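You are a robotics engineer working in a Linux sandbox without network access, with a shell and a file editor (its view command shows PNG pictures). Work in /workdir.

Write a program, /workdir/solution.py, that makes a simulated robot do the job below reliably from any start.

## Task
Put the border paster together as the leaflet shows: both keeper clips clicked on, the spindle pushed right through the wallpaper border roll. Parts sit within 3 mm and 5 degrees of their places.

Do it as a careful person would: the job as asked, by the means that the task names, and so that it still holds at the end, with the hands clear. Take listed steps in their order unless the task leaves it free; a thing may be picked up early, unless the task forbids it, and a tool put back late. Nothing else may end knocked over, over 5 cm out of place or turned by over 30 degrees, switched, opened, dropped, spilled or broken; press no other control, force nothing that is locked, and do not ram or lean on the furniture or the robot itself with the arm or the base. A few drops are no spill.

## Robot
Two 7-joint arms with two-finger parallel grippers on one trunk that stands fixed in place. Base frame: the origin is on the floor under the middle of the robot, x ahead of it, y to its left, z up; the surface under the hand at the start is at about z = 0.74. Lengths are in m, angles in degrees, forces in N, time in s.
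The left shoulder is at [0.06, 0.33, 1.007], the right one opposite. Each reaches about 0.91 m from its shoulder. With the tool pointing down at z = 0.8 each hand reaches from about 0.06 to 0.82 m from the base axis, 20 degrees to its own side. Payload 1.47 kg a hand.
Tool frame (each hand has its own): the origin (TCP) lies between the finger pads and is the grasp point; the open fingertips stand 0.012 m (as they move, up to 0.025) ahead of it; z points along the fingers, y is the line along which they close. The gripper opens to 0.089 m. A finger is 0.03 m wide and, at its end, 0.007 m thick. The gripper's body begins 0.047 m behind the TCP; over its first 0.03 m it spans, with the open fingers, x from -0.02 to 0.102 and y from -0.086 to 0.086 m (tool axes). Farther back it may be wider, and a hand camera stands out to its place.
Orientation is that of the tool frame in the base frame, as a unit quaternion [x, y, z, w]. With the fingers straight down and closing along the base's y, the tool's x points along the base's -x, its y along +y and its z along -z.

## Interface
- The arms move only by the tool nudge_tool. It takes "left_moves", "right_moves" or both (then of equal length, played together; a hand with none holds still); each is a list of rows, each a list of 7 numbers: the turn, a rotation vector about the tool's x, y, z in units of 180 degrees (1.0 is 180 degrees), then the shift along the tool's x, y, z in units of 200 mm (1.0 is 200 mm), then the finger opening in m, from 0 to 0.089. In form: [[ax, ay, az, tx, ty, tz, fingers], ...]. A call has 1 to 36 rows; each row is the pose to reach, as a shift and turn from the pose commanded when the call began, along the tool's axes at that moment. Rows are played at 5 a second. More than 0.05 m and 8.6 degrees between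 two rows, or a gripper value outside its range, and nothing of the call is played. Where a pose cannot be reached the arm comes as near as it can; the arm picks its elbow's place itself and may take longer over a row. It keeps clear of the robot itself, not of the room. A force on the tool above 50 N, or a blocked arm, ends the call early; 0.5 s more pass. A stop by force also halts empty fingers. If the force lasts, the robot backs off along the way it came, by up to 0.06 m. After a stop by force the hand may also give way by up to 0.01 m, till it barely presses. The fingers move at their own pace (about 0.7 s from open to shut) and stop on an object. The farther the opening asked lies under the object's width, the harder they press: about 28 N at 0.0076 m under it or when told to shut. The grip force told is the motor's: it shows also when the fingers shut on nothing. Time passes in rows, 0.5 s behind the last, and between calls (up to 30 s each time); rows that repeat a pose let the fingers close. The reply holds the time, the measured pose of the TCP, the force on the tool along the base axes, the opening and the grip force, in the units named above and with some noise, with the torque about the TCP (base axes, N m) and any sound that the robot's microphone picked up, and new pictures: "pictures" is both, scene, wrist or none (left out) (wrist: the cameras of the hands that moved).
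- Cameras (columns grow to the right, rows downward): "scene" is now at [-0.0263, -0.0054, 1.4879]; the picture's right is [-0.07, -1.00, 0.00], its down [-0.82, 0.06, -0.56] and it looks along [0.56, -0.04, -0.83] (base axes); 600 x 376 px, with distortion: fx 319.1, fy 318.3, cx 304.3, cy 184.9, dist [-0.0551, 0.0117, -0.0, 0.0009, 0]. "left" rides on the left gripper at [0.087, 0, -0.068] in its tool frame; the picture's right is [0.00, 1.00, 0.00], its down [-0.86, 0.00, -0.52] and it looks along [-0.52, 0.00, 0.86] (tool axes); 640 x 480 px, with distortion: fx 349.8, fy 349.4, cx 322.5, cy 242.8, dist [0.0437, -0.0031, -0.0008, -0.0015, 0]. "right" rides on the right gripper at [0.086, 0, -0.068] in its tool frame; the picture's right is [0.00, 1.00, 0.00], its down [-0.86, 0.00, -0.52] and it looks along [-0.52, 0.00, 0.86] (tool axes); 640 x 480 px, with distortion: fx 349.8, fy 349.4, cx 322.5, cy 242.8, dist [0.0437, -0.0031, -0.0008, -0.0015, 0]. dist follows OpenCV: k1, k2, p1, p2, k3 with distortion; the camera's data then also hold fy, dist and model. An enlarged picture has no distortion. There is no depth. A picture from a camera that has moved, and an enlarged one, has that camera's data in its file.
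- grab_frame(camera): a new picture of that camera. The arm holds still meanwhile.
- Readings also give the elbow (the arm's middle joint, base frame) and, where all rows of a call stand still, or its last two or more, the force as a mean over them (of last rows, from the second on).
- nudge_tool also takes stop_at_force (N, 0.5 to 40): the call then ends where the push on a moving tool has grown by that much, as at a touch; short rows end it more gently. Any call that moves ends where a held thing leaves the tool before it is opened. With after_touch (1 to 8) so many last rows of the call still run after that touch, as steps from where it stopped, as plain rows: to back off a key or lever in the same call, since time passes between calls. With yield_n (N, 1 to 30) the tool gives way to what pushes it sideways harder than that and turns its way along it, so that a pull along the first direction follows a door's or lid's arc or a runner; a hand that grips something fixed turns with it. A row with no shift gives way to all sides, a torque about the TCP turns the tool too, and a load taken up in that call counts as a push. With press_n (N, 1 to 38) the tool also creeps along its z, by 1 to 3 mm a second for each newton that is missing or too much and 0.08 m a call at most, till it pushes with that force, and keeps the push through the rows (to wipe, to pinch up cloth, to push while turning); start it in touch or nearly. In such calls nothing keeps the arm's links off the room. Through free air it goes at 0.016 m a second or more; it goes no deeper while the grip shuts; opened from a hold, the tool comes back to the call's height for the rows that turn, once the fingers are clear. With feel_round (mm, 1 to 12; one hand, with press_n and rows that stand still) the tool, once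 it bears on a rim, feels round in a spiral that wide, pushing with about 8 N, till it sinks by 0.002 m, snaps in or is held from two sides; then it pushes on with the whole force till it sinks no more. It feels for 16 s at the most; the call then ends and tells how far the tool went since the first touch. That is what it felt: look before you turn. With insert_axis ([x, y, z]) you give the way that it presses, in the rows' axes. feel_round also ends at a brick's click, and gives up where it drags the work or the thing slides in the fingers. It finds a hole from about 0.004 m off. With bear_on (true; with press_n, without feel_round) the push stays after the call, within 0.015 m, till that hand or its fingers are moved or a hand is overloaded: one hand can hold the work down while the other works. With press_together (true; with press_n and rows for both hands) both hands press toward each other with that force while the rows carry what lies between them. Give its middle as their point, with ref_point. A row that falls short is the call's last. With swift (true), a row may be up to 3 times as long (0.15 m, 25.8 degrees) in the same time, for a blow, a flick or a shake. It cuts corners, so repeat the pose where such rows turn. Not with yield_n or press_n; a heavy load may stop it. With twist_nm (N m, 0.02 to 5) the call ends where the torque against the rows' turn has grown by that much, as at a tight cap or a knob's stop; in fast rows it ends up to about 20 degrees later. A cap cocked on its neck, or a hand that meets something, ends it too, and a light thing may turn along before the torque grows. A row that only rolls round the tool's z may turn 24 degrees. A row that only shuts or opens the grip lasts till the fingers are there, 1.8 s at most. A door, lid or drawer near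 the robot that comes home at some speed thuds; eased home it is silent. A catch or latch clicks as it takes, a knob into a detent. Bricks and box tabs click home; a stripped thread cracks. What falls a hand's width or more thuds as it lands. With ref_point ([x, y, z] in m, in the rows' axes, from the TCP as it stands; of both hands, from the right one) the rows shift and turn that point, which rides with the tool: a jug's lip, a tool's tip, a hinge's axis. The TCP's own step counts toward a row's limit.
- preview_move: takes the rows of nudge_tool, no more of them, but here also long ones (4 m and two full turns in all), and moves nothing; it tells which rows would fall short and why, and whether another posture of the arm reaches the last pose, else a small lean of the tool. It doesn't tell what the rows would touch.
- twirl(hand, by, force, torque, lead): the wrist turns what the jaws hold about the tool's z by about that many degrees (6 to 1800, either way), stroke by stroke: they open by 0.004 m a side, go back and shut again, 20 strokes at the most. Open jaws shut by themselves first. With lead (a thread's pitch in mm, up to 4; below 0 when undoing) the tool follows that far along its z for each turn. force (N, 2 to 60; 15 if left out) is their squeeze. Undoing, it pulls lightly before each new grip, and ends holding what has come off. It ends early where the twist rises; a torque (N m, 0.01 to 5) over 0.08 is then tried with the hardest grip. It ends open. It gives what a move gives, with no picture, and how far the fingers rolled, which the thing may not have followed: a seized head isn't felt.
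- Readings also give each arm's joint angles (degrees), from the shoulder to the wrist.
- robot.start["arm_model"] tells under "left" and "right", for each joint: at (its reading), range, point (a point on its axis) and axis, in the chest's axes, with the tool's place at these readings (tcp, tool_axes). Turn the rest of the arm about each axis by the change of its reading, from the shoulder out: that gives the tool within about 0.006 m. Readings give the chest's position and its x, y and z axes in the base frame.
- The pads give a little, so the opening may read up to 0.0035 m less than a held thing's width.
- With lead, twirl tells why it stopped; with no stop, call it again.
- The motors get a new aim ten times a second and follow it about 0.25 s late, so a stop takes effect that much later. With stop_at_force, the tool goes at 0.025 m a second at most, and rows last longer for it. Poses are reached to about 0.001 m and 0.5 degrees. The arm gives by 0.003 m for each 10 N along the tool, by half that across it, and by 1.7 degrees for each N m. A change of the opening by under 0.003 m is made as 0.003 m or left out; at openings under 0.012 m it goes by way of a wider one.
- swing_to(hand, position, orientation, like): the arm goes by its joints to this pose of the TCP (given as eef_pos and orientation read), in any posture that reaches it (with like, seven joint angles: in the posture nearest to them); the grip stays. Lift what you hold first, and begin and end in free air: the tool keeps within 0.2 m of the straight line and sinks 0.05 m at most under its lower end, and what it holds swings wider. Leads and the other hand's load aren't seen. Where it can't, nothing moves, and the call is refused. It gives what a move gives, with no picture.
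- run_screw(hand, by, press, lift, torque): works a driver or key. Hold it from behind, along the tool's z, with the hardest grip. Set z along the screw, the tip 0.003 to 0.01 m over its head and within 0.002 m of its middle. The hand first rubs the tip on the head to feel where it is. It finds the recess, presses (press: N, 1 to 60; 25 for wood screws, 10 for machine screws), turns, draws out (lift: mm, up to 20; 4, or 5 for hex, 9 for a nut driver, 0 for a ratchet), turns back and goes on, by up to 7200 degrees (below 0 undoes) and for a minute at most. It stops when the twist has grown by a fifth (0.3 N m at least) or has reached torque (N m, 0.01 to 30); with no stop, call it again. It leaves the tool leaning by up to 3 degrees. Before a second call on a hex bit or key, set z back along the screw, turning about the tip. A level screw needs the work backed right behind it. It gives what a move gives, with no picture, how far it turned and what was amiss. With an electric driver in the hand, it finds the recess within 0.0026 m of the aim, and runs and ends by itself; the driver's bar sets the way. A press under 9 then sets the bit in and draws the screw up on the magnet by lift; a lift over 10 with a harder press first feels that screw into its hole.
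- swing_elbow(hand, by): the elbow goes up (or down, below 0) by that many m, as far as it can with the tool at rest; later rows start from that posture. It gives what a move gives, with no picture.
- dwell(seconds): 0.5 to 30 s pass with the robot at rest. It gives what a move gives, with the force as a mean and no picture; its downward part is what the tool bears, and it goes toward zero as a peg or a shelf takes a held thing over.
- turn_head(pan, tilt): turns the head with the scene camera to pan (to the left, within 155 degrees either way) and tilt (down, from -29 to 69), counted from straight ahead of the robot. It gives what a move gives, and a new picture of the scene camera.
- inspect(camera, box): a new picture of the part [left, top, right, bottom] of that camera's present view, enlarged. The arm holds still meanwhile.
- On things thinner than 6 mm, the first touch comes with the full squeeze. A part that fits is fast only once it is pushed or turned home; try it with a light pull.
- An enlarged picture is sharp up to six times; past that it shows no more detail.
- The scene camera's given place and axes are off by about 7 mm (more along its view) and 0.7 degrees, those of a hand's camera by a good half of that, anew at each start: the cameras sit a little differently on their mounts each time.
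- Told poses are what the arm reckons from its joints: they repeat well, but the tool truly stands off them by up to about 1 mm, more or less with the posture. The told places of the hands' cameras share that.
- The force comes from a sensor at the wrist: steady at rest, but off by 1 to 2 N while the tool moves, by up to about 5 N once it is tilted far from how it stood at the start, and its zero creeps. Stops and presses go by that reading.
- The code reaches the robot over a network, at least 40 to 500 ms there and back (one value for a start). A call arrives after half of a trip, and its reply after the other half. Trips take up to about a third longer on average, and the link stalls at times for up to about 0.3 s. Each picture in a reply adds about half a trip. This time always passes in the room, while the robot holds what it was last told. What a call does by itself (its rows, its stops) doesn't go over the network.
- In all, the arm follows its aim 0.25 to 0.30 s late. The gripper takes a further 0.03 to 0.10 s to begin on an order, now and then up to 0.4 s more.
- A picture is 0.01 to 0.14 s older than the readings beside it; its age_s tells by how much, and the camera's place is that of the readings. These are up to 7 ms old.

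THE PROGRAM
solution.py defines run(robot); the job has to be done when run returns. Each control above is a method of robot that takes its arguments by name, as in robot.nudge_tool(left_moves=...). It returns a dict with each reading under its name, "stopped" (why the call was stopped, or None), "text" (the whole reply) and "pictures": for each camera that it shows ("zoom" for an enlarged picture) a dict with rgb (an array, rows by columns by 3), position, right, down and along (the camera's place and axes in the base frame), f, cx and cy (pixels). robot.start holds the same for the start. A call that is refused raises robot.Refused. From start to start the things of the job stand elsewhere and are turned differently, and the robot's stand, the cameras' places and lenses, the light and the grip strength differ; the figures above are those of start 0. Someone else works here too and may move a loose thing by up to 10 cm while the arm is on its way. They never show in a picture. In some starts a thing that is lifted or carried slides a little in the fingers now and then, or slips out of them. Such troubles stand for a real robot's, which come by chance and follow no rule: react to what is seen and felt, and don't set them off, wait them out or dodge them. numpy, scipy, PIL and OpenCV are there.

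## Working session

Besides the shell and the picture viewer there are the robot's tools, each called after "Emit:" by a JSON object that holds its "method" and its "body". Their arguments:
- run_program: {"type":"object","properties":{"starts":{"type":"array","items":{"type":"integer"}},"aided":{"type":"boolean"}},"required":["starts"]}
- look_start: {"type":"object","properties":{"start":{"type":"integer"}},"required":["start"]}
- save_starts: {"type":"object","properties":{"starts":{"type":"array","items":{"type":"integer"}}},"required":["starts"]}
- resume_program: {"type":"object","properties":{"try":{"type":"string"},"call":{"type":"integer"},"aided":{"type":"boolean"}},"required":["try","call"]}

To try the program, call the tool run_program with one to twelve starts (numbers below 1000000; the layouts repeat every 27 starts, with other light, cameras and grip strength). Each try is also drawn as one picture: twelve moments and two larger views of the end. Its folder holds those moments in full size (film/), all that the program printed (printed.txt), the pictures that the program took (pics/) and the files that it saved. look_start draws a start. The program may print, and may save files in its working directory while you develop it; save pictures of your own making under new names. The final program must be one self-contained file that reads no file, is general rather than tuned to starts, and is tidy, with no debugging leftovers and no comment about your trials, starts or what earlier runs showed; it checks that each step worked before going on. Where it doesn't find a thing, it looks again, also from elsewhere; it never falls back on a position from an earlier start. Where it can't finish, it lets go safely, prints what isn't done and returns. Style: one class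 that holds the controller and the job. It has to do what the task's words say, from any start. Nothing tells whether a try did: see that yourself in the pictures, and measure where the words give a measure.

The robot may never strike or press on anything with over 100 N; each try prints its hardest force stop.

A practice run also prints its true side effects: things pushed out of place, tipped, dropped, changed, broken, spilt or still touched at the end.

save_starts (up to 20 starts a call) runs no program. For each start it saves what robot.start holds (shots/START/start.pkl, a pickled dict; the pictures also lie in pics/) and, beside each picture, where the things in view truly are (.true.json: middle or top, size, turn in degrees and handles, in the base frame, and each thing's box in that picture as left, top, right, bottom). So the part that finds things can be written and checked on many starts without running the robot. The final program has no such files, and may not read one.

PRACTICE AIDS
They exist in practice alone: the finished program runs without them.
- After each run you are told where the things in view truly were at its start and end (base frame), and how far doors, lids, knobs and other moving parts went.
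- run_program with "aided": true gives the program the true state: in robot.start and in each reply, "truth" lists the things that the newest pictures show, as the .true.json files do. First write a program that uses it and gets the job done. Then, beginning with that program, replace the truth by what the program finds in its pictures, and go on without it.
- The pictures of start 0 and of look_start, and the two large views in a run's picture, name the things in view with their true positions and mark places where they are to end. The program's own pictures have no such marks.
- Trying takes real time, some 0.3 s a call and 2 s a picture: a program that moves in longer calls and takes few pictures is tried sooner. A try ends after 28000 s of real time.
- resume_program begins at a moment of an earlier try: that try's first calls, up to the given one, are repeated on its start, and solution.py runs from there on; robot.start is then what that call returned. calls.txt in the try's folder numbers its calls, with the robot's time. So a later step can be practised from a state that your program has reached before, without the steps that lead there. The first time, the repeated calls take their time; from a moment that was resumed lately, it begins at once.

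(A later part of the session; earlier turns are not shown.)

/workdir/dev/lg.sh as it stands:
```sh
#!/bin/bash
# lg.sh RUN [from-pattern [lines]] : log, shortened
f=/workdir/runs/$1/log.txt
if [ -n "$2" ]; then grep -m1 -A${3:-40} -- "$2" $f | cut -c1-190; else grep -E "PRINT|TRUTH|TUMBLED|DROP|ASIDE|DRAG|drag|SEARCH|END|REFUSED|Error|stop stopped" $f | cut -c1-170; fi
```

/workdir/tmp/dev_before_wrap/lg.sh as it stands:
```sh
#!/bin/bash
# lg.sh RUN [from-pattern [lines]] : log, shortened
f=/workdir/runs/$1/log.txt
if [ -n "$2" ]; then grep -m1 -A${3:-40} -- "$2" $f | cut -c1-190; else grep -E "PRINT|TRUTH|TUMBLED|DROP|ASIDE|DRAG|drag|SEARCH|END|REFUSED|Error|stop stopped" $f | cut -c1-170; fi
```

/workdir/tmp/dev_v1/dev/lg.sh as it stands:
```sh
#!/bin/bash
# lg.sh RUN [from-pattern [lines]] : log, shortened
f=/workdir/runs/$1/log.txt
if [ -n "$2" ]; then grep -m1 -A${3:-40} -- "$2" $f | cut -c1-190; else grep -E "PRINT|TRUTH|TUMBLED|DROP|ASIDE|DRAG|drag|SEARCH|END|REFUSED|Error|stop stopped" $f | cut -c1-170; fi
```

Emit:
{"method": "run_program", "body": {"starts": [24,51,78]}}

```text
start 24: the program ran to its end; ended at 665 s after 332 calls; force stops 0; side effects: none; picture: runs/030_start24/film.png
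truly, at the start (base frame, m): paster frame middle [0.686, 0.009, 0.791], turned 91.0 degrees; paste trough middle [0.637, -0.224, 0.756], turned 179.0 degrees; white bearing block middle [0.521, -0.082, 0.752], turned -72.0 degrees; blue bearing block middle [0.507, 0.052, 0.757], turned 118.0 degrees; white bearing block middle [0.534, -0.165, 0.752], turned -52.0 degrees; blue bearing block middle [0.492, -0.006, 0.757], turned -151.0 degrees; ribbed paste roller middle [0.583, 0.287, 0.772], turned -109.0 degrees; press roller middle [0.65, 0.264, 0.772], turned -109.0 degrees; guide rod middle [0.845, 0.119, 0.747], turned 93.0 degrees; roll spindle middle [0.761, 0.218, 0.772], turned -109.0 degrees; wiper bar middle [0.827, -0.282, 0.75], turned -92.0 degrees; wallpaper border roll middle [0.799, -0.438, 0.766], turned 160.0 degrees; keeper clip middle [0.682, -0.384, 0.746], turned -15.0 degrees; keeper clip middle [0.652, -0.481, 0.746], turned 44.0 degrees; roller rest middle [0.673, 0.256, 0.758], turned -109.0 degrees
truly, at the end (base frame, m): paster frame middle [0.634, -0.033, 0.791], turned 79.0 degrees; paste trough middle [0.67, -0.039, 0.764], turned 79.0 degrees; white bearing block middle [0.655, -0.116, 0.788], turned -101.0 degrees; blue bearing block middle [0.654, -0.116, 0.817], turned 79.0 degrees; white bearing block middle [0.683, 0.038, 0.788], turned 79.0 degrees; blue bearing block middle [0.683, 0.038, 0.817], turned -101.0 degrees; ribbed paste roller middle [0.67, -0.038, 0.792], turned -101.0 degrees; press roller middle [0.669, -0.039, 0.826], turned -100.0 degrees; guide rod middle [0.845, 0.119, 0.747], turned 93.0 degrees; roll spindle middle [0.761, 0.218, 0.772], turned -109.0 degrees; wiper bar middle [0.827, -0.282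, 0.75], turned -92.0 degrees; wallpaper border roll middle [0.799, -0.438, 0.766], turned 160.0 degrees; keeper clip middle [0.654, -0.116, 0.84], turned 79.0 degrees; keeper clip middle [0.683, 0.037, 0.84], turned 79.0 degrees; green mailer left front ear middle [0.515, -0.745, 0.741], turned to -0.0 degrees (shut 90.0, open 0.0); green mailer left inner wall middle [0.586, -0.676, 0.741], turned to -0.0 degrees (shut 90.0, open 0.0)
truly, parts that move: green mailer left front ear turns from 90 (shut) to 0 (open) degrees: -0 at the start, -0 to -0 on the way, -0 at the end; green mailer left inner wall turns from 90 (shut) to 0 (open) degrees: -0 at the start, -0 to -0 on the way, -0 at the end
Setback: found no better spot for the frame.
Setback: found no better spot for the frame.
Setback: found no better spot for the frame.
Setback: found no better spot for the frame.
Setback: found no way to take the wiper.
Setback: found no way to take the wiper.
Setback: found no way to take the wiper.
Setback: found no way to take the wiper.
Setback: found no way to take the wiper.
Setback: found no way to take the wiper.
Setback: found no way to take the wiper.
Setback: found no way to take the wiper.
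Setback: found no way to take the wiper.
Setback: found no way to take the wiper.
Setback: found no way to take the wiper.
Setback: found no way to take the wiper.
Not done: wiper, rod, roll, spindle

start 51: the program ran to its end; ended at 690 s after 338 calls; force stops 0; side effects: none; picture: runs/030_start51/film.png
truly, at the start (base frame, m): paster frame middle [0.686, 0.009, 0.791], turned 91.0 degrees; paste trough middle [0.637, -0.224, 0.756], turned 179.0 degrees; white bearing block middle [0.521, -0.082, 0.752], turned -72.0 degrees; blue bearing block middle [0.507, 0.052, 0.757], turned 118.0 degrees; white bearing block middle [0.534, -0.165, 0.752], turned -52.0 degrees; blue bearing block middle [0.492, -0.006, 0.757], turned -151.0 degrees; ribbed paste roller middle [0.583, 0.287, 0.772], turned -109.0 degrees; press roller middle [0.65, 0.264, 0.772], turned -109.0 degrees; guide rod middle [0.845, 0.119, 0.747], turned 93.0 degrees; roll spindle middle [0.761, 0.218, 0.772], turned -109.0 degrees; wiper bar middle [0.827, -0.282, 0.75], turned -92.0 degrees; wallpaper border roll middle [0.799, -0.438, 0.766], turned 160.0 degrees; keeper clip middle [0.682, -0.384, 0.746], turned -15.0 degrees; keeper clip middle [0.652, -0.481, 0.746], turned 44.0 degrees; roller rest middle [0.673, 0.256, 0.758], turned -109.0 degrees
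truly, at the end (base frame, m): paster frame middle [0.642, 0.017, 0.791], turned 63.0 degrees; paste trough middle [0.674, 0.002, 0.764], turned -117.0 degrees; white bearing block middle [0.638, -0.068, 0.788], turned -117.0 degrees; blue bearing block middle [0.708, 0.071, 0.817], turned 63.0 degrees; white bearing block middle [0.708, 0.071, 0.788], turned 63.0 degrees; blue bearing block middle [0.638, -0.068, 0.817], turned 63.0 degrees; ribbed paste roller middle [0.674, 0.003, 0.792], turned -116.0 degrees; press roller middle [0.673, 0.003, 0.826], turned -117.0 degrees; guide rod middle [0.845, 0.119, 0.747], turned 93.0 degrees; roll spindle middle [0.761, 0.218, 0.772], turned -109.0 degrees; wiper bar middle [0.827, -0.282, 0.75], turned -92.0 degrees; wallpaper border roll middle [0.799, -0.438, 0.766], turned 160.0 degrees; keeper clip middle [0.638, -0.069, 0.84], turned 63.0 degrees; keeper clip middle [0.708, 0.071, 0.84], turned 63.0 degrees; green mailer left front ear middle [0.515, -0.745, 0.741], turned to -0.0 degrees (shut 90.0, open 0.0); green mailer left inner wall middle [0.586, -0.676, 0.741], turned to -0.0 degrees (shut 90.0, open 0.0)
truly, parts that move: green mailer left front ear turns from 90 (shut) to 0 (open) degrees: -0 at the start, -0 to -0 on the way, -0 at the end; green mailer left inner wall turns from 90 (shut) to 0 (open) degrees: -0 at the start, -0 to -0 on the way, -0 at the end
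Setback: the fingers missed the blue block 2.
Setback: found no way to take the wiper.
Setback: found no way to take the wiper.
Setback: found no way to take the wiper.
Setback: found no way to take the wiper.
Setback: found no way to take the wiper.
Setback: found no way to take the wiper.
Setback: found no way to take the wiper.
Setback: found no way to take the wiper.
Setback: found no way to take the wiper.
Setback: found no way to take the wiper.
Setback: found no way to take the wiper.
Setback: found no way to take the wiper.
Not done: wiper, rod, roll, spindle

start 78: the program ran to its end; ended at 1053 s after 341 calls; force stops 0; side effects: none; picture: runs/030_start78/film.png
truly, at the start (base frame, m): paster frame middle [0.686, 0.009, 0.791], turned 91.0 degrees; paste trough middle [0.636, -0.225, 0.756], turned 179.0 degrees; white bearing block middle [0.521, -0.082, 0.752], turned -72.0 degrees; blue bearing block middle [0.507, 0.052, 0.757], turned 118.0 degrees; white bearing block middle [0.534, -0.165, 0.752], turned -52.0 degrees; blue bearing block middle [0.492, -0.006, 0.757], turned -151.0 degrees; ribbed paste roller middle [0.584, 0.286, 0.772], turned -109.0 degrees; press roller middle [0.65, 0.263, 0.772], turned -109.0 degrees; guide rod middle [0.845, 0.119, 0.747], turned 93.0 degrees; roll spindle middle [0.761, 0.218, 0.772], turned -109.0 degrees; wiper bar middle [0.827, -0.282, 0.75], turned -92.0 degrees; wallpaper border roll middle [0.799, -0.438, 0.766], turned 160.0 degrees; keeper clip middle [0.682, -0.384, 0.746], turned -15.0 degrees; keeper clip middle [0.652, -0.481, 0.746], turned 44.0 degrees; roller rest middle [0.673, 0.255, 0.758], turned -109.0 degrees
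truly, at the end (base frame, m): paster frame middle [0.686, 0.009, 0.791], turned 91.0 degrees; paste trough middle [0.72, 0.007, 0.772], turned -99.0 degrees; white bearing block middle [0.521, -0.082, 0.752], turned -72.0 degrees; blue bearing block middle [0.507, 0.052, 0.757], turned 118.0 degrees; white bearing block middle [0.534, -0.165, 0.752], turned -52.0 degrees; blue bearing block middle [0.492, -0.006, 0.757], turned -151.0 degrees; ribbed paste roller middle [0.584, 0.286, 0.772], turned -109.0 degrees; press roller middle [0.65, 0.263, 0.772], turned -109.0 degrees; guide rod middle [0.845, 0.119, 0.747], turned 93.0 degrees; roll spindle middle [0.761, 0.218, 0.772], turned -109.0 degrees; wiper bar middle [0.827, -0.282, 0.75], turned -92.0 degrees; wallpaper border roll middle [0.799, -0.438, 0.766], turned 160.0 degrees; keeper clip middle [0.682, -0.384, 0.746], turned -15.0 degrees; keeper clip middle [0.652, -0.481, 0.746], turned 44.0 degrees; green mailer left front ear middle [0.515, -0.745, 0.741], turned to -0.0 degrees (shut 90.0, open 0.0); green mailer left inner wall middle [0.586, -0.676, 0.741], turned to -0.0 degrees (shut 90.0, open 0.0)
truly, parts that move: green mailer left front ear turns from 90 (shut) to 0 (open) degrees: -0 at the start, -0 to -0 on the way, -0 at the end; green mailer left inner wall turns from 90 (shut) to 0 (open) degrees: -0 at the start, -0 to -0 on the way, -0 at the end
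Setback: the trough slipped out of the fingers.
Setback: the trough slipped out of the fingers.
Setback: the trough is not where it was seen.
Setback: the trough is not where it was seen.
Setback: the trough is not where it was seen.
Setback: the trough is not where it was seen.
Setback: the trough is not where it was seen.
Setback: the trough is not where it was seen.
Setback: the trough is not where it was seen.
Setback: the trough is not where it was seen.
Setback: the trough is not where it was seen.
Setback: the trough is not where it was seen.
Setback: the trough is not where it was seen.
Setback: the trough is not where it was seen.
Not done: trough, white block, white block, paste roller, blue block, blue block, press roller, clip, clip, wiper, rod, roll, spindle
```

View /workdir/runs/030_start78/film.png

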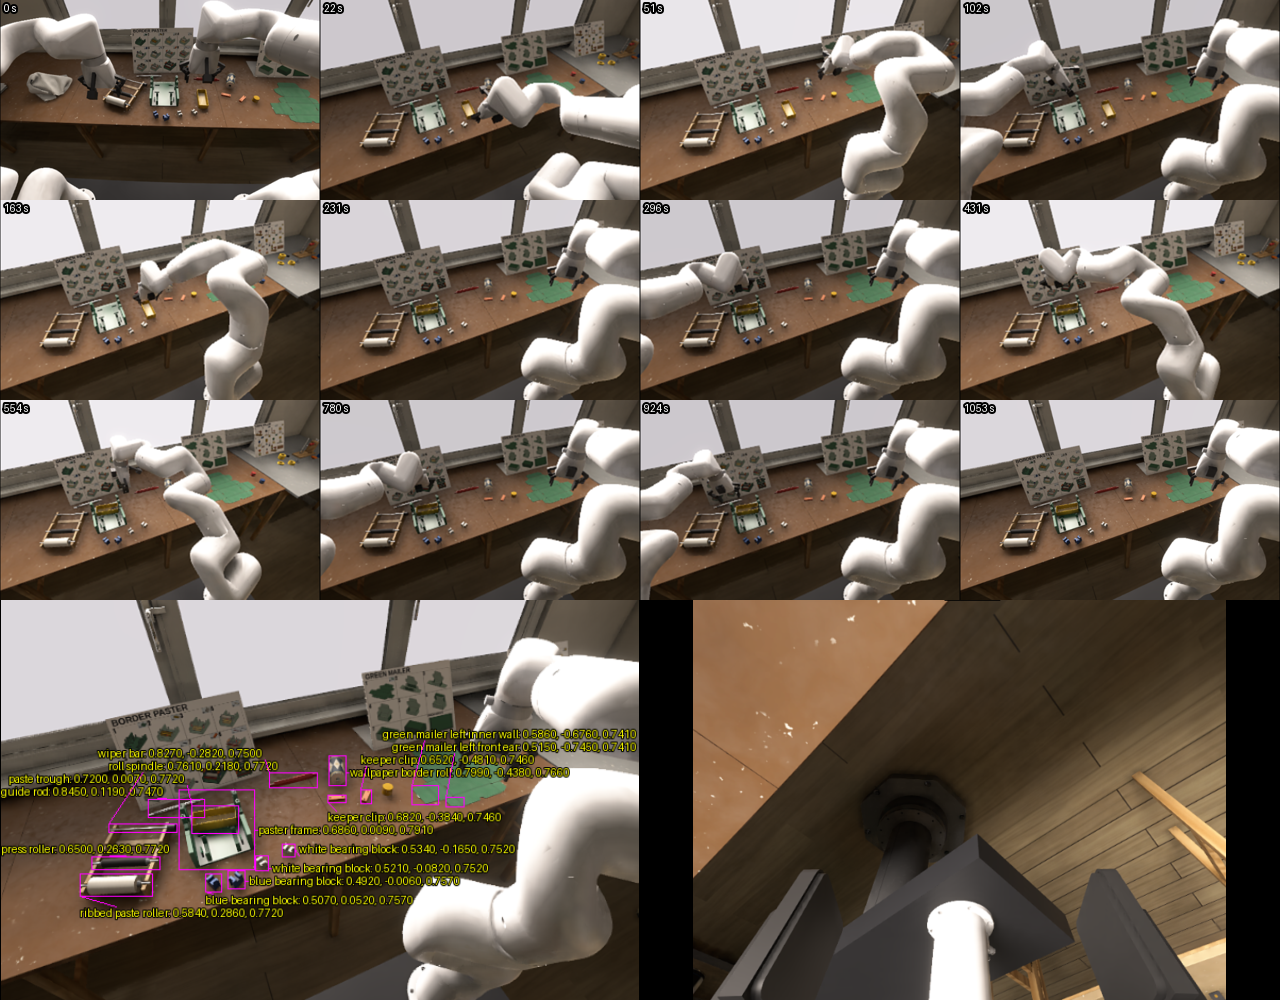

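```bash
cd /workdir && cut -c1-200 runs/030_start78/log.txt | head -90; echo ======; dev/lg.sh 030_start24 | head -40; cat dev/p2_models.py
```

```text
[10] SEARCH frame #8
[22]   #12 discover new white block 1 white block 2 unfound ['frame', 'rest', 'trough', 'paste roller', 'roll', 'press roller', 'wiper', 'spindle', 'rod', 'clip 1', 'clip 2', 'blue block 1', 'blue blo
[30]   #14 discover new blue block 1 blue block 2 unfound ['frame', 'rest', 'trough', 'paste roller', 'roll', 'press roller', 'wiper', 'spindle', 'rod', 'clip 1', 'clip 2']
[30]   #14 observe frame  moved white block 24
[41]   #17 observe frame  moved blue block 17
[50]   #22 discover new clip 1 pot clip 2 unfound ['frame', 'rest', 'trough', 'paste roller', 'roll', 'press roller', 'wiper', 'spindle', 'rod']
[57]   #24 discover new wiper trough unfound ['frame', 'rest', 'paste roller', 'roll', 'press roller', 'spindle', 'rod', 'blue block 2']
[57]   #24 observe frame  moved white block 26
[66]   #26 discover new frame unfound ['rest', 'paste roller', 'roll', 'press roller', 'spindle', 'rod']
[66]   #26 observe frame  moved blue block 16 blue block 27
[90] mount right [0.0, -1.3, 6.2, 0.2, 0.3, -0.1] table 0.7406 frame [686.51   8.19 740.63] 91.29 
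[111] mount left [3.3, 0.7, 3.4, 0.0, 0.0, 0.2] table 0.7405 frame [686.12   9.24 740.48] 91.54 
[131]   #58 discover new rest unfound []
[131]   #58 discover new paste roller rod spindle roll press roller unfound []
[131] STEP trough #58
[165]   #61 observe trough  moved white block 19 white block 26
[171]   took right cost 2.4 tilt 15 gaps 24/8 g 56.0 F 28.0 q [11, 27, 0, 119, -10, 19, 21]
[173]   at lift #65 held 0.97/271 slid [-0.2, 0.6, 0.2]
[175]    #68 stop stopped (right hand): the held thing left the tool; the commanded pose is now the measured [-0.4, 1.8, -1.0]
[175]    #68 heard: thud
[177] PRINT Setback: the trough slipped out of the fingers.
[177] SEARCH frame #68
[181] SEARCH trough #71
[184]   #73 observe trough  moved wiper6
[189]   #75 observe trough  moved white block 15
[195]   #78 observe trough  moved blue block 17 blue block 26
[195]   #78 TUMBLED trough [0.709, -0.142, 0.756] yaw -150 tilt 1 slope 0.00 0.69/1292 true [] 7s
[195] STEP trough #78
[213]   took right cost 3.0 tilt 15 gaps 24/8 g 56.0 F 27.0 q [15, 41, 0, 95, 8, 29, -20]
[216]   at lift #85 held 0.84/270 slid [-0.4, 0.4, 0.2]
[218]    #88 stop stopped (right hand): the held thing left the tool; the commanded pose is now the measured [0.2, -0.1, 0.0]
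[220] PRINT Setback: the trough slipped out of the fingers.
[220] SEARCH frame #88
[241]   #97 NOTSEEN 0.26/798 [0.2, -0.5, -0.2, 0.2, -0.5, -0.8] true 
[241] SEARCH trough #97
[261]   #104 TUMBLED trough None true [] 8s
[277]   #106 TUMBLED trough [0.721, 0.007, 0.772] yaw 81 tilt 1 slope -0.00 0.70/1489 true [] 9s
[277] STEP trough #106
[291] PRINT Setback: the trough is not where it was seen.
[291] SEARCH frame #109
[307]   #117 NOTSEEN 0.27/839 [-0.5, -0.1, 0.1, 0.4, 0.6, -1.2] true 
[307] SEARCH trough #117
[329]   #124 TUMBLED trough [0.721, 0.007, 0.77] yaw 81 tilt 1 slope -0.01 0.69/1031 true [] 8s
[329] STEP trough #124
[351] PRINT Setback: the trough is not where it was seen.
[351] SEARCH frame #129
[368]   #137 NOTSEEN 0.27/800 [0.1, -0.2, -0.1, 0.3, -0.5, -1.0] true 
[368] SEARCH trough #137
[390]   #144 TUMBLED trough [0.721, 0.007, 0.772] yaw 81 tilt 1 slope 0.01 0.64/1075 true [] 9s
[390] STEP trough #144
[412] PRINT Setback: the trough is not where it was seen.
[412] SEARCH frame #148
[428]   #156 NOTSEEN 0.29/885 [-0.1, -0.5, 0.2, 0.2, 0.4, -0.4] true 
[428] SEARCH trough #156
[449]   #163 TUMBLED trough [0.721, 0.007, 0.771] yaw -99 tilt 1 slope 0.01 0.68/1062 true [] 8s
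[449] STEP trough #163
[470] PRINT Setback: the trough is not where it was seen.
[470] SEARCH frame #168
[486]   #176 NOTSEEN 0.29/884 [-0.2, -0.5, 0.4, 0.2, 0.3, -1.2] true 
[486] SEARCH trough #176
[490]   #178 observe trough  moved spindle5
[507]   #183 observe trough  moved spindle4
[507]   #183 TUMBLED trough [0.721, 0.007, 0.771] yaw 81 tilt 1 slope -0.01 0.74/1033 true [] 8s
[507] STEP trough #183
[528] PRINT Setback: the trough is not where it was seen.
[528] SEARCH frame #188
[544]   #196 NOTSEEN 0.30/882 [-0.3, -0.2, 0.2, 0.4, 0.4, -0.6] true 
[544] SEARCH trough #196
[565]   #203 TUMBLED trough None true [] 7s
[582]   #205 TUMBLED trough None true [] 10s
[596]   #207 TUMBLED trough None true [] 11s
[610]   #209 observe trough  moved press roller7
[610]   #209 TUMBLED trough [0.72, 0.007, 0.77] yaw -99 tilt 2 slope 0.03 0.63/1706 true [] 11s
[610] STEP trough #209
[634]   #213 observe trough  moved clip 15 pot6 clip 27
[643] PRINT Setback: the trough is not where it was seen.
[643] SEARCH frame #217
[661]   #225 NOTSEEN 0.28/857 [-0.1, -0.4, 0.3, 0.3, 0.6, -0.9] true 
[661] SEARCH trough #225
[682]   #232 TUMBLED trough [0.721, 0.007, 0.771] yaw -99 tilt 2 slope 0.01 0.74/1025 true [] 8s
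[682] STEP trough #232
[706] PRINT Setback: the trough is not where it was seen.
[706] SEARCH frame #237
[723]   #245 NOTSEEN 0.28/860 [-0.1, -0.5, 0.2, 0.3, -0.0, -0.5] true 
[723] SEARCH trough #245
[744]   #252 TUMBLED trough None true [] 8s
[760]   #254 TUMBLED trough [0.721, 0.007, 0.771] yaw -99 tilt 1 slope 0.00 0.69/1485 true [] 10s
[760] STEP trough #254
[774] PRINT Setback: the trough is not where it was seen.
[774] SEARCH frame #257
======
[10] SEARCH frame #8
[231] PRINT Setback: found no better spot for the frame.
[231] SEARCH frame #97
[242] PRINT Setback: found no better spot for the frame.
[242] SEARCH frame #101
[252] PRINT Setback: found no better spot for the frame.
[252] SEARCH frame #103
[263] PRINT Setback: found no better spot for the frame.
[263] SEARCH frame #105
[559] DRAG #283 [-78.  60.  64.] [-63.4, 48.8, 0.0, 0.0, 0.0, 0.0]
[592]    #291 dragplay 28 [5.5, 8.3, -0.2] [0.23, -0.28, 0.1] lag [-6.8, 8.0, 0.1, -0.7, -0.8, -0.6]
[598]   dragged [646.06 -45.74 739.94] 92.63 
[598] DRAG #296 [-78.  60.  64.] [10.5, 10.5, 0.0, 0.0, 0.0, -15.0]
[614]    #303 dragplay 14 [1.1, -1.0, 0.1] [-0.1, -0.05, 0.67] lag [-1.1, 1.3, -0.3, -0.0, -0.2, -1.1]
[618]   dragged [634.83 -32.35 740.09] 79.64 
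[618] PRINT Setback: found no way to take the wiper.
[618] SEARCH frame #307
[627] PRINT Setback: found no way to take the wiper.
[627] SEARCH frame #311
[630] PRINT Setback: found no way to take the wiper.
[630] SEARCH frame #313
[634] PRINT Setback: found no way to take the wiper.
[634] SEARCH frame #315
[637] PRINT Setback: found no way to take the wiper.
[637] SEARCH frame #317
[640] PRINT Setback: found no way to take the wiper.
[640] SEARCH frame #319
[643] PRINT Setback: found no way to take the wiper.
[643] SEARCH frame #321
[647] PRINT Setback: found no way to take the wiper.
[647] SEARCH frame #323
[650] PRINT Setback: found no way to take the wiper.
[650] SEARCH frame #325
[654] PRINT Setback: found no way to take the wiper.
[654] SEARCH frame #327
[657] PRINT Setback: found no way to take the wiper.
[657] SEARCH frame #329
[660] PRINT Setback: found no way to take the wiper.
[665] PRINT Not done: wiper, rod, roll, spindle
[665] END cpu 329 MB 284
# The frame's axes: x across to the spindle knob's side, y to the back, z up from the table.
WALL_X, TOWER_Y, WIPER_Y, ROD_Y, ROLL_Y = 78.0, -34.9, -82.8, 16.2, 68.0
FLOOR_Z, SLOT_Z, POST_Z, WIPER_Z, ROD_Z, HOLE_Z = 7.0, 35.1, 93.1, 45.1, 55.5, 44.0
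REST_NOTCHES = (-95.0, -25.0, 35.0, 95.0)
REST_AXLE_Z = 32.0
# Thinner shafts are bright steel. Their flanks mirror the table, so they are drawn as thin as they look.
STEEL_RADIUS, STEEL_GIRTH = 6.0, 1.33


def upright(xs, front, back, foot, top, bevel_front=0.0, bevel_back=0.0):
    return bar(xs, [(front, foot), (back, foot), (back, top - bevel_back), (back - bevel_back, top),
                    (front + bevel_front, top), (front, top - bevel_front)])


def frame_model():
    xs, low, high, end = (72.05, 83.9), 65.2, 71.1, 104.8
    side = [upright(xs, -end, WIPER_Y - 3, 0, low, 0, 1.5),
            upright(xs, WIPER_Y - 3, WIPER_Y + 3, 0, WIPER_Z),
            upright(xs, WIPER_Y + 3, TOWER_Y - 27.9, 0, low, 1.5),
            upright(xs, TOWER_Y - 27.9, TOWER_Y - 12.55, 0, POST_Z, 0, 1.5),
            upright(xs, TOWER_Y - 12.55, TOWER_Y + 12.55, 0, SLOT_Z),
            upright(xs, TOWER_Y + 12.55, TOWER_Y + 27.9, 0, POST_Z, 1.5),
            upright(xs, TOWER_Y + 27.9, ROD_Y - 4.5, 0, high, 0, 1.2),
            upright(xs, ROD_Y - 4.5, ROD_Y + 4.5, 0, ROD_Z),
            upright(xs, ROD_Y + 4.5, end, 0, high, 1.2),
            box((36.1, 47.9), (ROLL_Y - 28, ROLL_Y + 28), (FLOOR_Z, 17.3)),
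            upright((ROLL_Y - 12, ROLL_Y + 12), 54.5, 58.4, FLOOR_Z, 33, 3)[:, [1, 0, 2]],
            upright((TOWER_Y - 12, TOWER_Y + 12), 66, 71.1, FLOOR_Z, 14.1, 2.7)[:, [1, 0, 2]]]
    side += mirrored([upright((36.1, 47.9), ROLL_Y + 28, ROLL_Y + 32.8, FLOOR_Z, 45.4, 2.8)], 1, ROLL_Y)
    side += mirrored([upright((30, 59.9), TOWER_Y + 28.6, TOWER_Y + 33.7, FLOOR_Z, 14.1, 2.6)], 1, TOWER_Y)
    pins = [lathe([(0, 2.5), (8.7, 2.5), (9.9, 1.5)], [(9.9, 1.5)], shift(x * MM, y * MM, POST_Z * MM) @ turn("y", -90))
            for x in (-WALL_X, WALL_X) for y in (TOWER_Y - 20.5, TOWER_Y + 20.5)]
    mouths = lathe([], [(xs[1], 6.5), (-xs[0], 6.5)], shift(0, ROLL_Y * MM, HOLE_Z * MM))
    return model(mirrored(side, 0) + [box((-xs[0], xs[0]), (-end, end), (0, FLOOR_Z))], pins + [mouths], 3.0)


def block_model(height):
    top, foot, seat = height / 2 - 0.2, 0.2 - height / 2, height / 2 - 11
    half = [upright((-6.5, 6.5), 4.45, 11.9, foot, top, 1.3)]
    half += mirrored([upright((6.5, 9.35), 4.45, 15.85, foot, top, 1.3)], 0)
    return model(mirrored(half, 1) + [box((-9.35, 9.35), (-4.45, 4.45), (foot, seat))], step=1.0)


def trough_model():
    zs = (-16.4, 16.4)
    long_wall = np.array([(side * x, y, z) for side in (-1, 1) for x, y in ((65.2, 25.2), (62.7, 27.7)) for z in zs])
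    return model(mirrored([long_wall], 1) + mirrored([box((62.6, 65.2), (-25.2, 25.2), zs)], 0)
                 + [box((-62.6, 62.6), (-25.2, 25.2), (zs[0], -14))])


def roller_model(radius):
    half = [(60, radius), (60, 9.5), (68, 5), (68, 3.1), (91, 3.1)]
    return model(lathes=[lathe(both_ends(half), both_ends([(60, radius), (68, 5), (91, 3.1)]))])


def rest_model():
    ends = [-114.8] + [y + side for y in REST_NOTCHES for side in (-4.6, 4.6)] + [114.8]
    rail = [box((73, 82.9), ys, (0, 27.8 if index % 2 else 35.7)) for index, ys in enumerate(zip(ends, ends[1:]))]
    return model(mirrored(rail, 0) + [box((-73, 73), (y - 9.85, y + 9.85), (0, 5.8)) for y in (-60, 65)], step=3.0)


def clip_model():
    holes = [lathe([], [(x, 3.0) for x in (-5.8, 5.8)], shift(y=y * MM) @ turn("y", -90)) for y in (-20.5, 20.5)]
    return model([box((-8.92, 8.92), (-27.85, 27.85), (-5.8, 5.8))], holes, 1.0)


def wiper_model():
    blade = [(-7, -9.8), (7, -9.8), (7, 1.8), (1, 9.8), (-1, 9.8), (-7, 1.8)]
    return model([bar((-70.5, 70.5), blade)] + mirrored([box((70.5, 88.7), (-2.4, 2.4), (-9.8, 1.8))], 0))


def turned_model(profile, rings, pose=np.eye(4)):
    return model(lathes=[lathe(profile, rings, pose)])


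def pinch(axis, width, depth, x=0.0, y=0.0, z=0.0, cost=0.0):
    """A way to hold a thing: the axis to close along, and how far the fingertips go past a point of it."""
    return SimpleNamespace(axis="xyz".index(axis), width=width * MM, least=width * MM, depth=depth * MM,
                           point=np.array([x, y, z]) * MM, cost=cost)


def kind(shape, colour, count=1, pinches=(), slide=0.0, lead=0.0, axle_heights=(), two_way=True):
    """A sort of thing. Those with axle heights are round about x; two-way ones may be turned end for end.

    slide is how far a grip may lie off its point, lead how far above its place a part first meets the frame.
    """
    return SimpleNamespace(shape=shape, colour=colour, count=count, pinches=pinches, slide=slide * MM,
                           lead=lead * MM, axle_heights=np.array(axle_heights) * MM, round=bool(axle_heights),
                           twins=[turn("z", 0), turn("z", 180)][:1 + two_way], knob=None)


def make_kinds():
    rod = both_ends([(69, 5.2), (71, 4), (71, 3.1), (89, 3.1)])
    spindle = [(-101, 1.5), (-96, 3.1), (78, 3.1), (78, 10.7), (100, 10.7)]
    roll_rings = both_ends([(42.6, 26.5), (47.4, 26.5), (53, 26.5), (53, 8)])
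    kinds = {
        "leaflet": kind(model([bar((-212, 212), [(0, 0), (152, 264), (191, 0)])], step=8.0), "printed", two_way=False),
        "frame": kind(frame_model(), "green", two_way=False,
                      pinches=[pinch("x", 11.9, 8, x, y, z, cost) for x in (-WALL_X, WALL_X)
                               for y, z, cost in ((60, 64, 0), (-107, 57, 0.3))]),
        "rest": kind(rest_model(), "wood", two_way=False),
        "trough": kind(trough_model(), "yellow", 1, [pinch("y", 55.4, 0.5), pinch("z", 32.8, 4)], 30, 8),
        "paste roller": kind(roller_model(21.8), "pale", 1, [pinch("y", 43.6, 6)], 20, 14,
                             (21.8, REST_AXLE_Z)),
        "roll": kind(turned_model([(-53, 26.5), (53, 26.5)], roll_rings), "printed", 1,
                     [pinch("y", 53, 8)], 10, 8, (26.5,)),
        "press roller": kind(roller_model(12), "dark", 1, [pinch("y", 24, 8)], 20, 14, (12, REST_AXLE_Z)),
        "wiper": kind(wiper_model(), "red", 1, [pinch("y", 14, 3, z=-4), pinch("z", 19.6, 5.3)], 30, 20),
        "pot": kind(turned_model([(-15, 20), (15, 20)], [(-15, 20), (15, 20)], turn("y", -90)), "yellow"),
        "spindle": kind(turned_model(spindle, [(-101, 1.5), (-96, 3.1), (78, 10.7), (100, 10.7)]), "grey", 1,
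                        [pinch("y", 21.6, 6, x=97.5), pinch("y", 7.8, 4, x=10)], 0, 0, (7, REST_AXLE_Z), False),
        "rod": kind(turned_model(rod, both_ends([(71, 4), (89, 3.1)])), "grey", 1, [pinch("y", 13.8, 4.5)],
                    40, 16, (10, REST_AXLE_Z)),
        "clip": kind(clip_model(), "orange", 2,
                     [pinch("x", 17.8, 3.5), pinch("y", 55.7, 3.5, cost=3), pinch("z", 11.6, 5)], 8, 10),
        "blue block": kind(block_model(33.5), "blue", 2,
                           [pinch("x", 18.7, 1), pinch("y", 31.7, 4), pinch("z", 33.1, 4)], 7, 35),
        "white block": kind(block_model(24), "pale", 2,
                            [pinch("x", 18.7, 4), pinch("y", 31.7, 4), pinch("z", 23.6, 4)], 7, 59)}
    kinds["spindle"].knob = turned_model(spindle[-2:], spindle[-2:])
    for name, sort in kinds.items():
        sort.name = name
    return kinds


def make_steps():
    """The leaflet's steps: each part's name and its place in the frame."""
    def single(name, y, z, x=0.0):
        return [(name, shift(x * MM, y * MM, z * MM))]

    def pair(name, z):
        return single(name, TOWER_Y, z, -WALL_X) + single(name, TOWER_Y, z, WALL_X)

    return (single("trough", TOWER_Y, 24) + pair("white block", 47.7) + single("paste roller", TOWER_Y, 52)
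            + pair("blue block", 76.6) + single("press roller", TOWER_Y, 85.7) + pair("clip", 100)
            + single("wiper", WIPER_Y, 55.8) + single("rod", ROD_Y, 60) + single("roll", ROLL_Y, 44)
            + single("spindle", ROLL_Y, HOLE_Z, 5.8))
```

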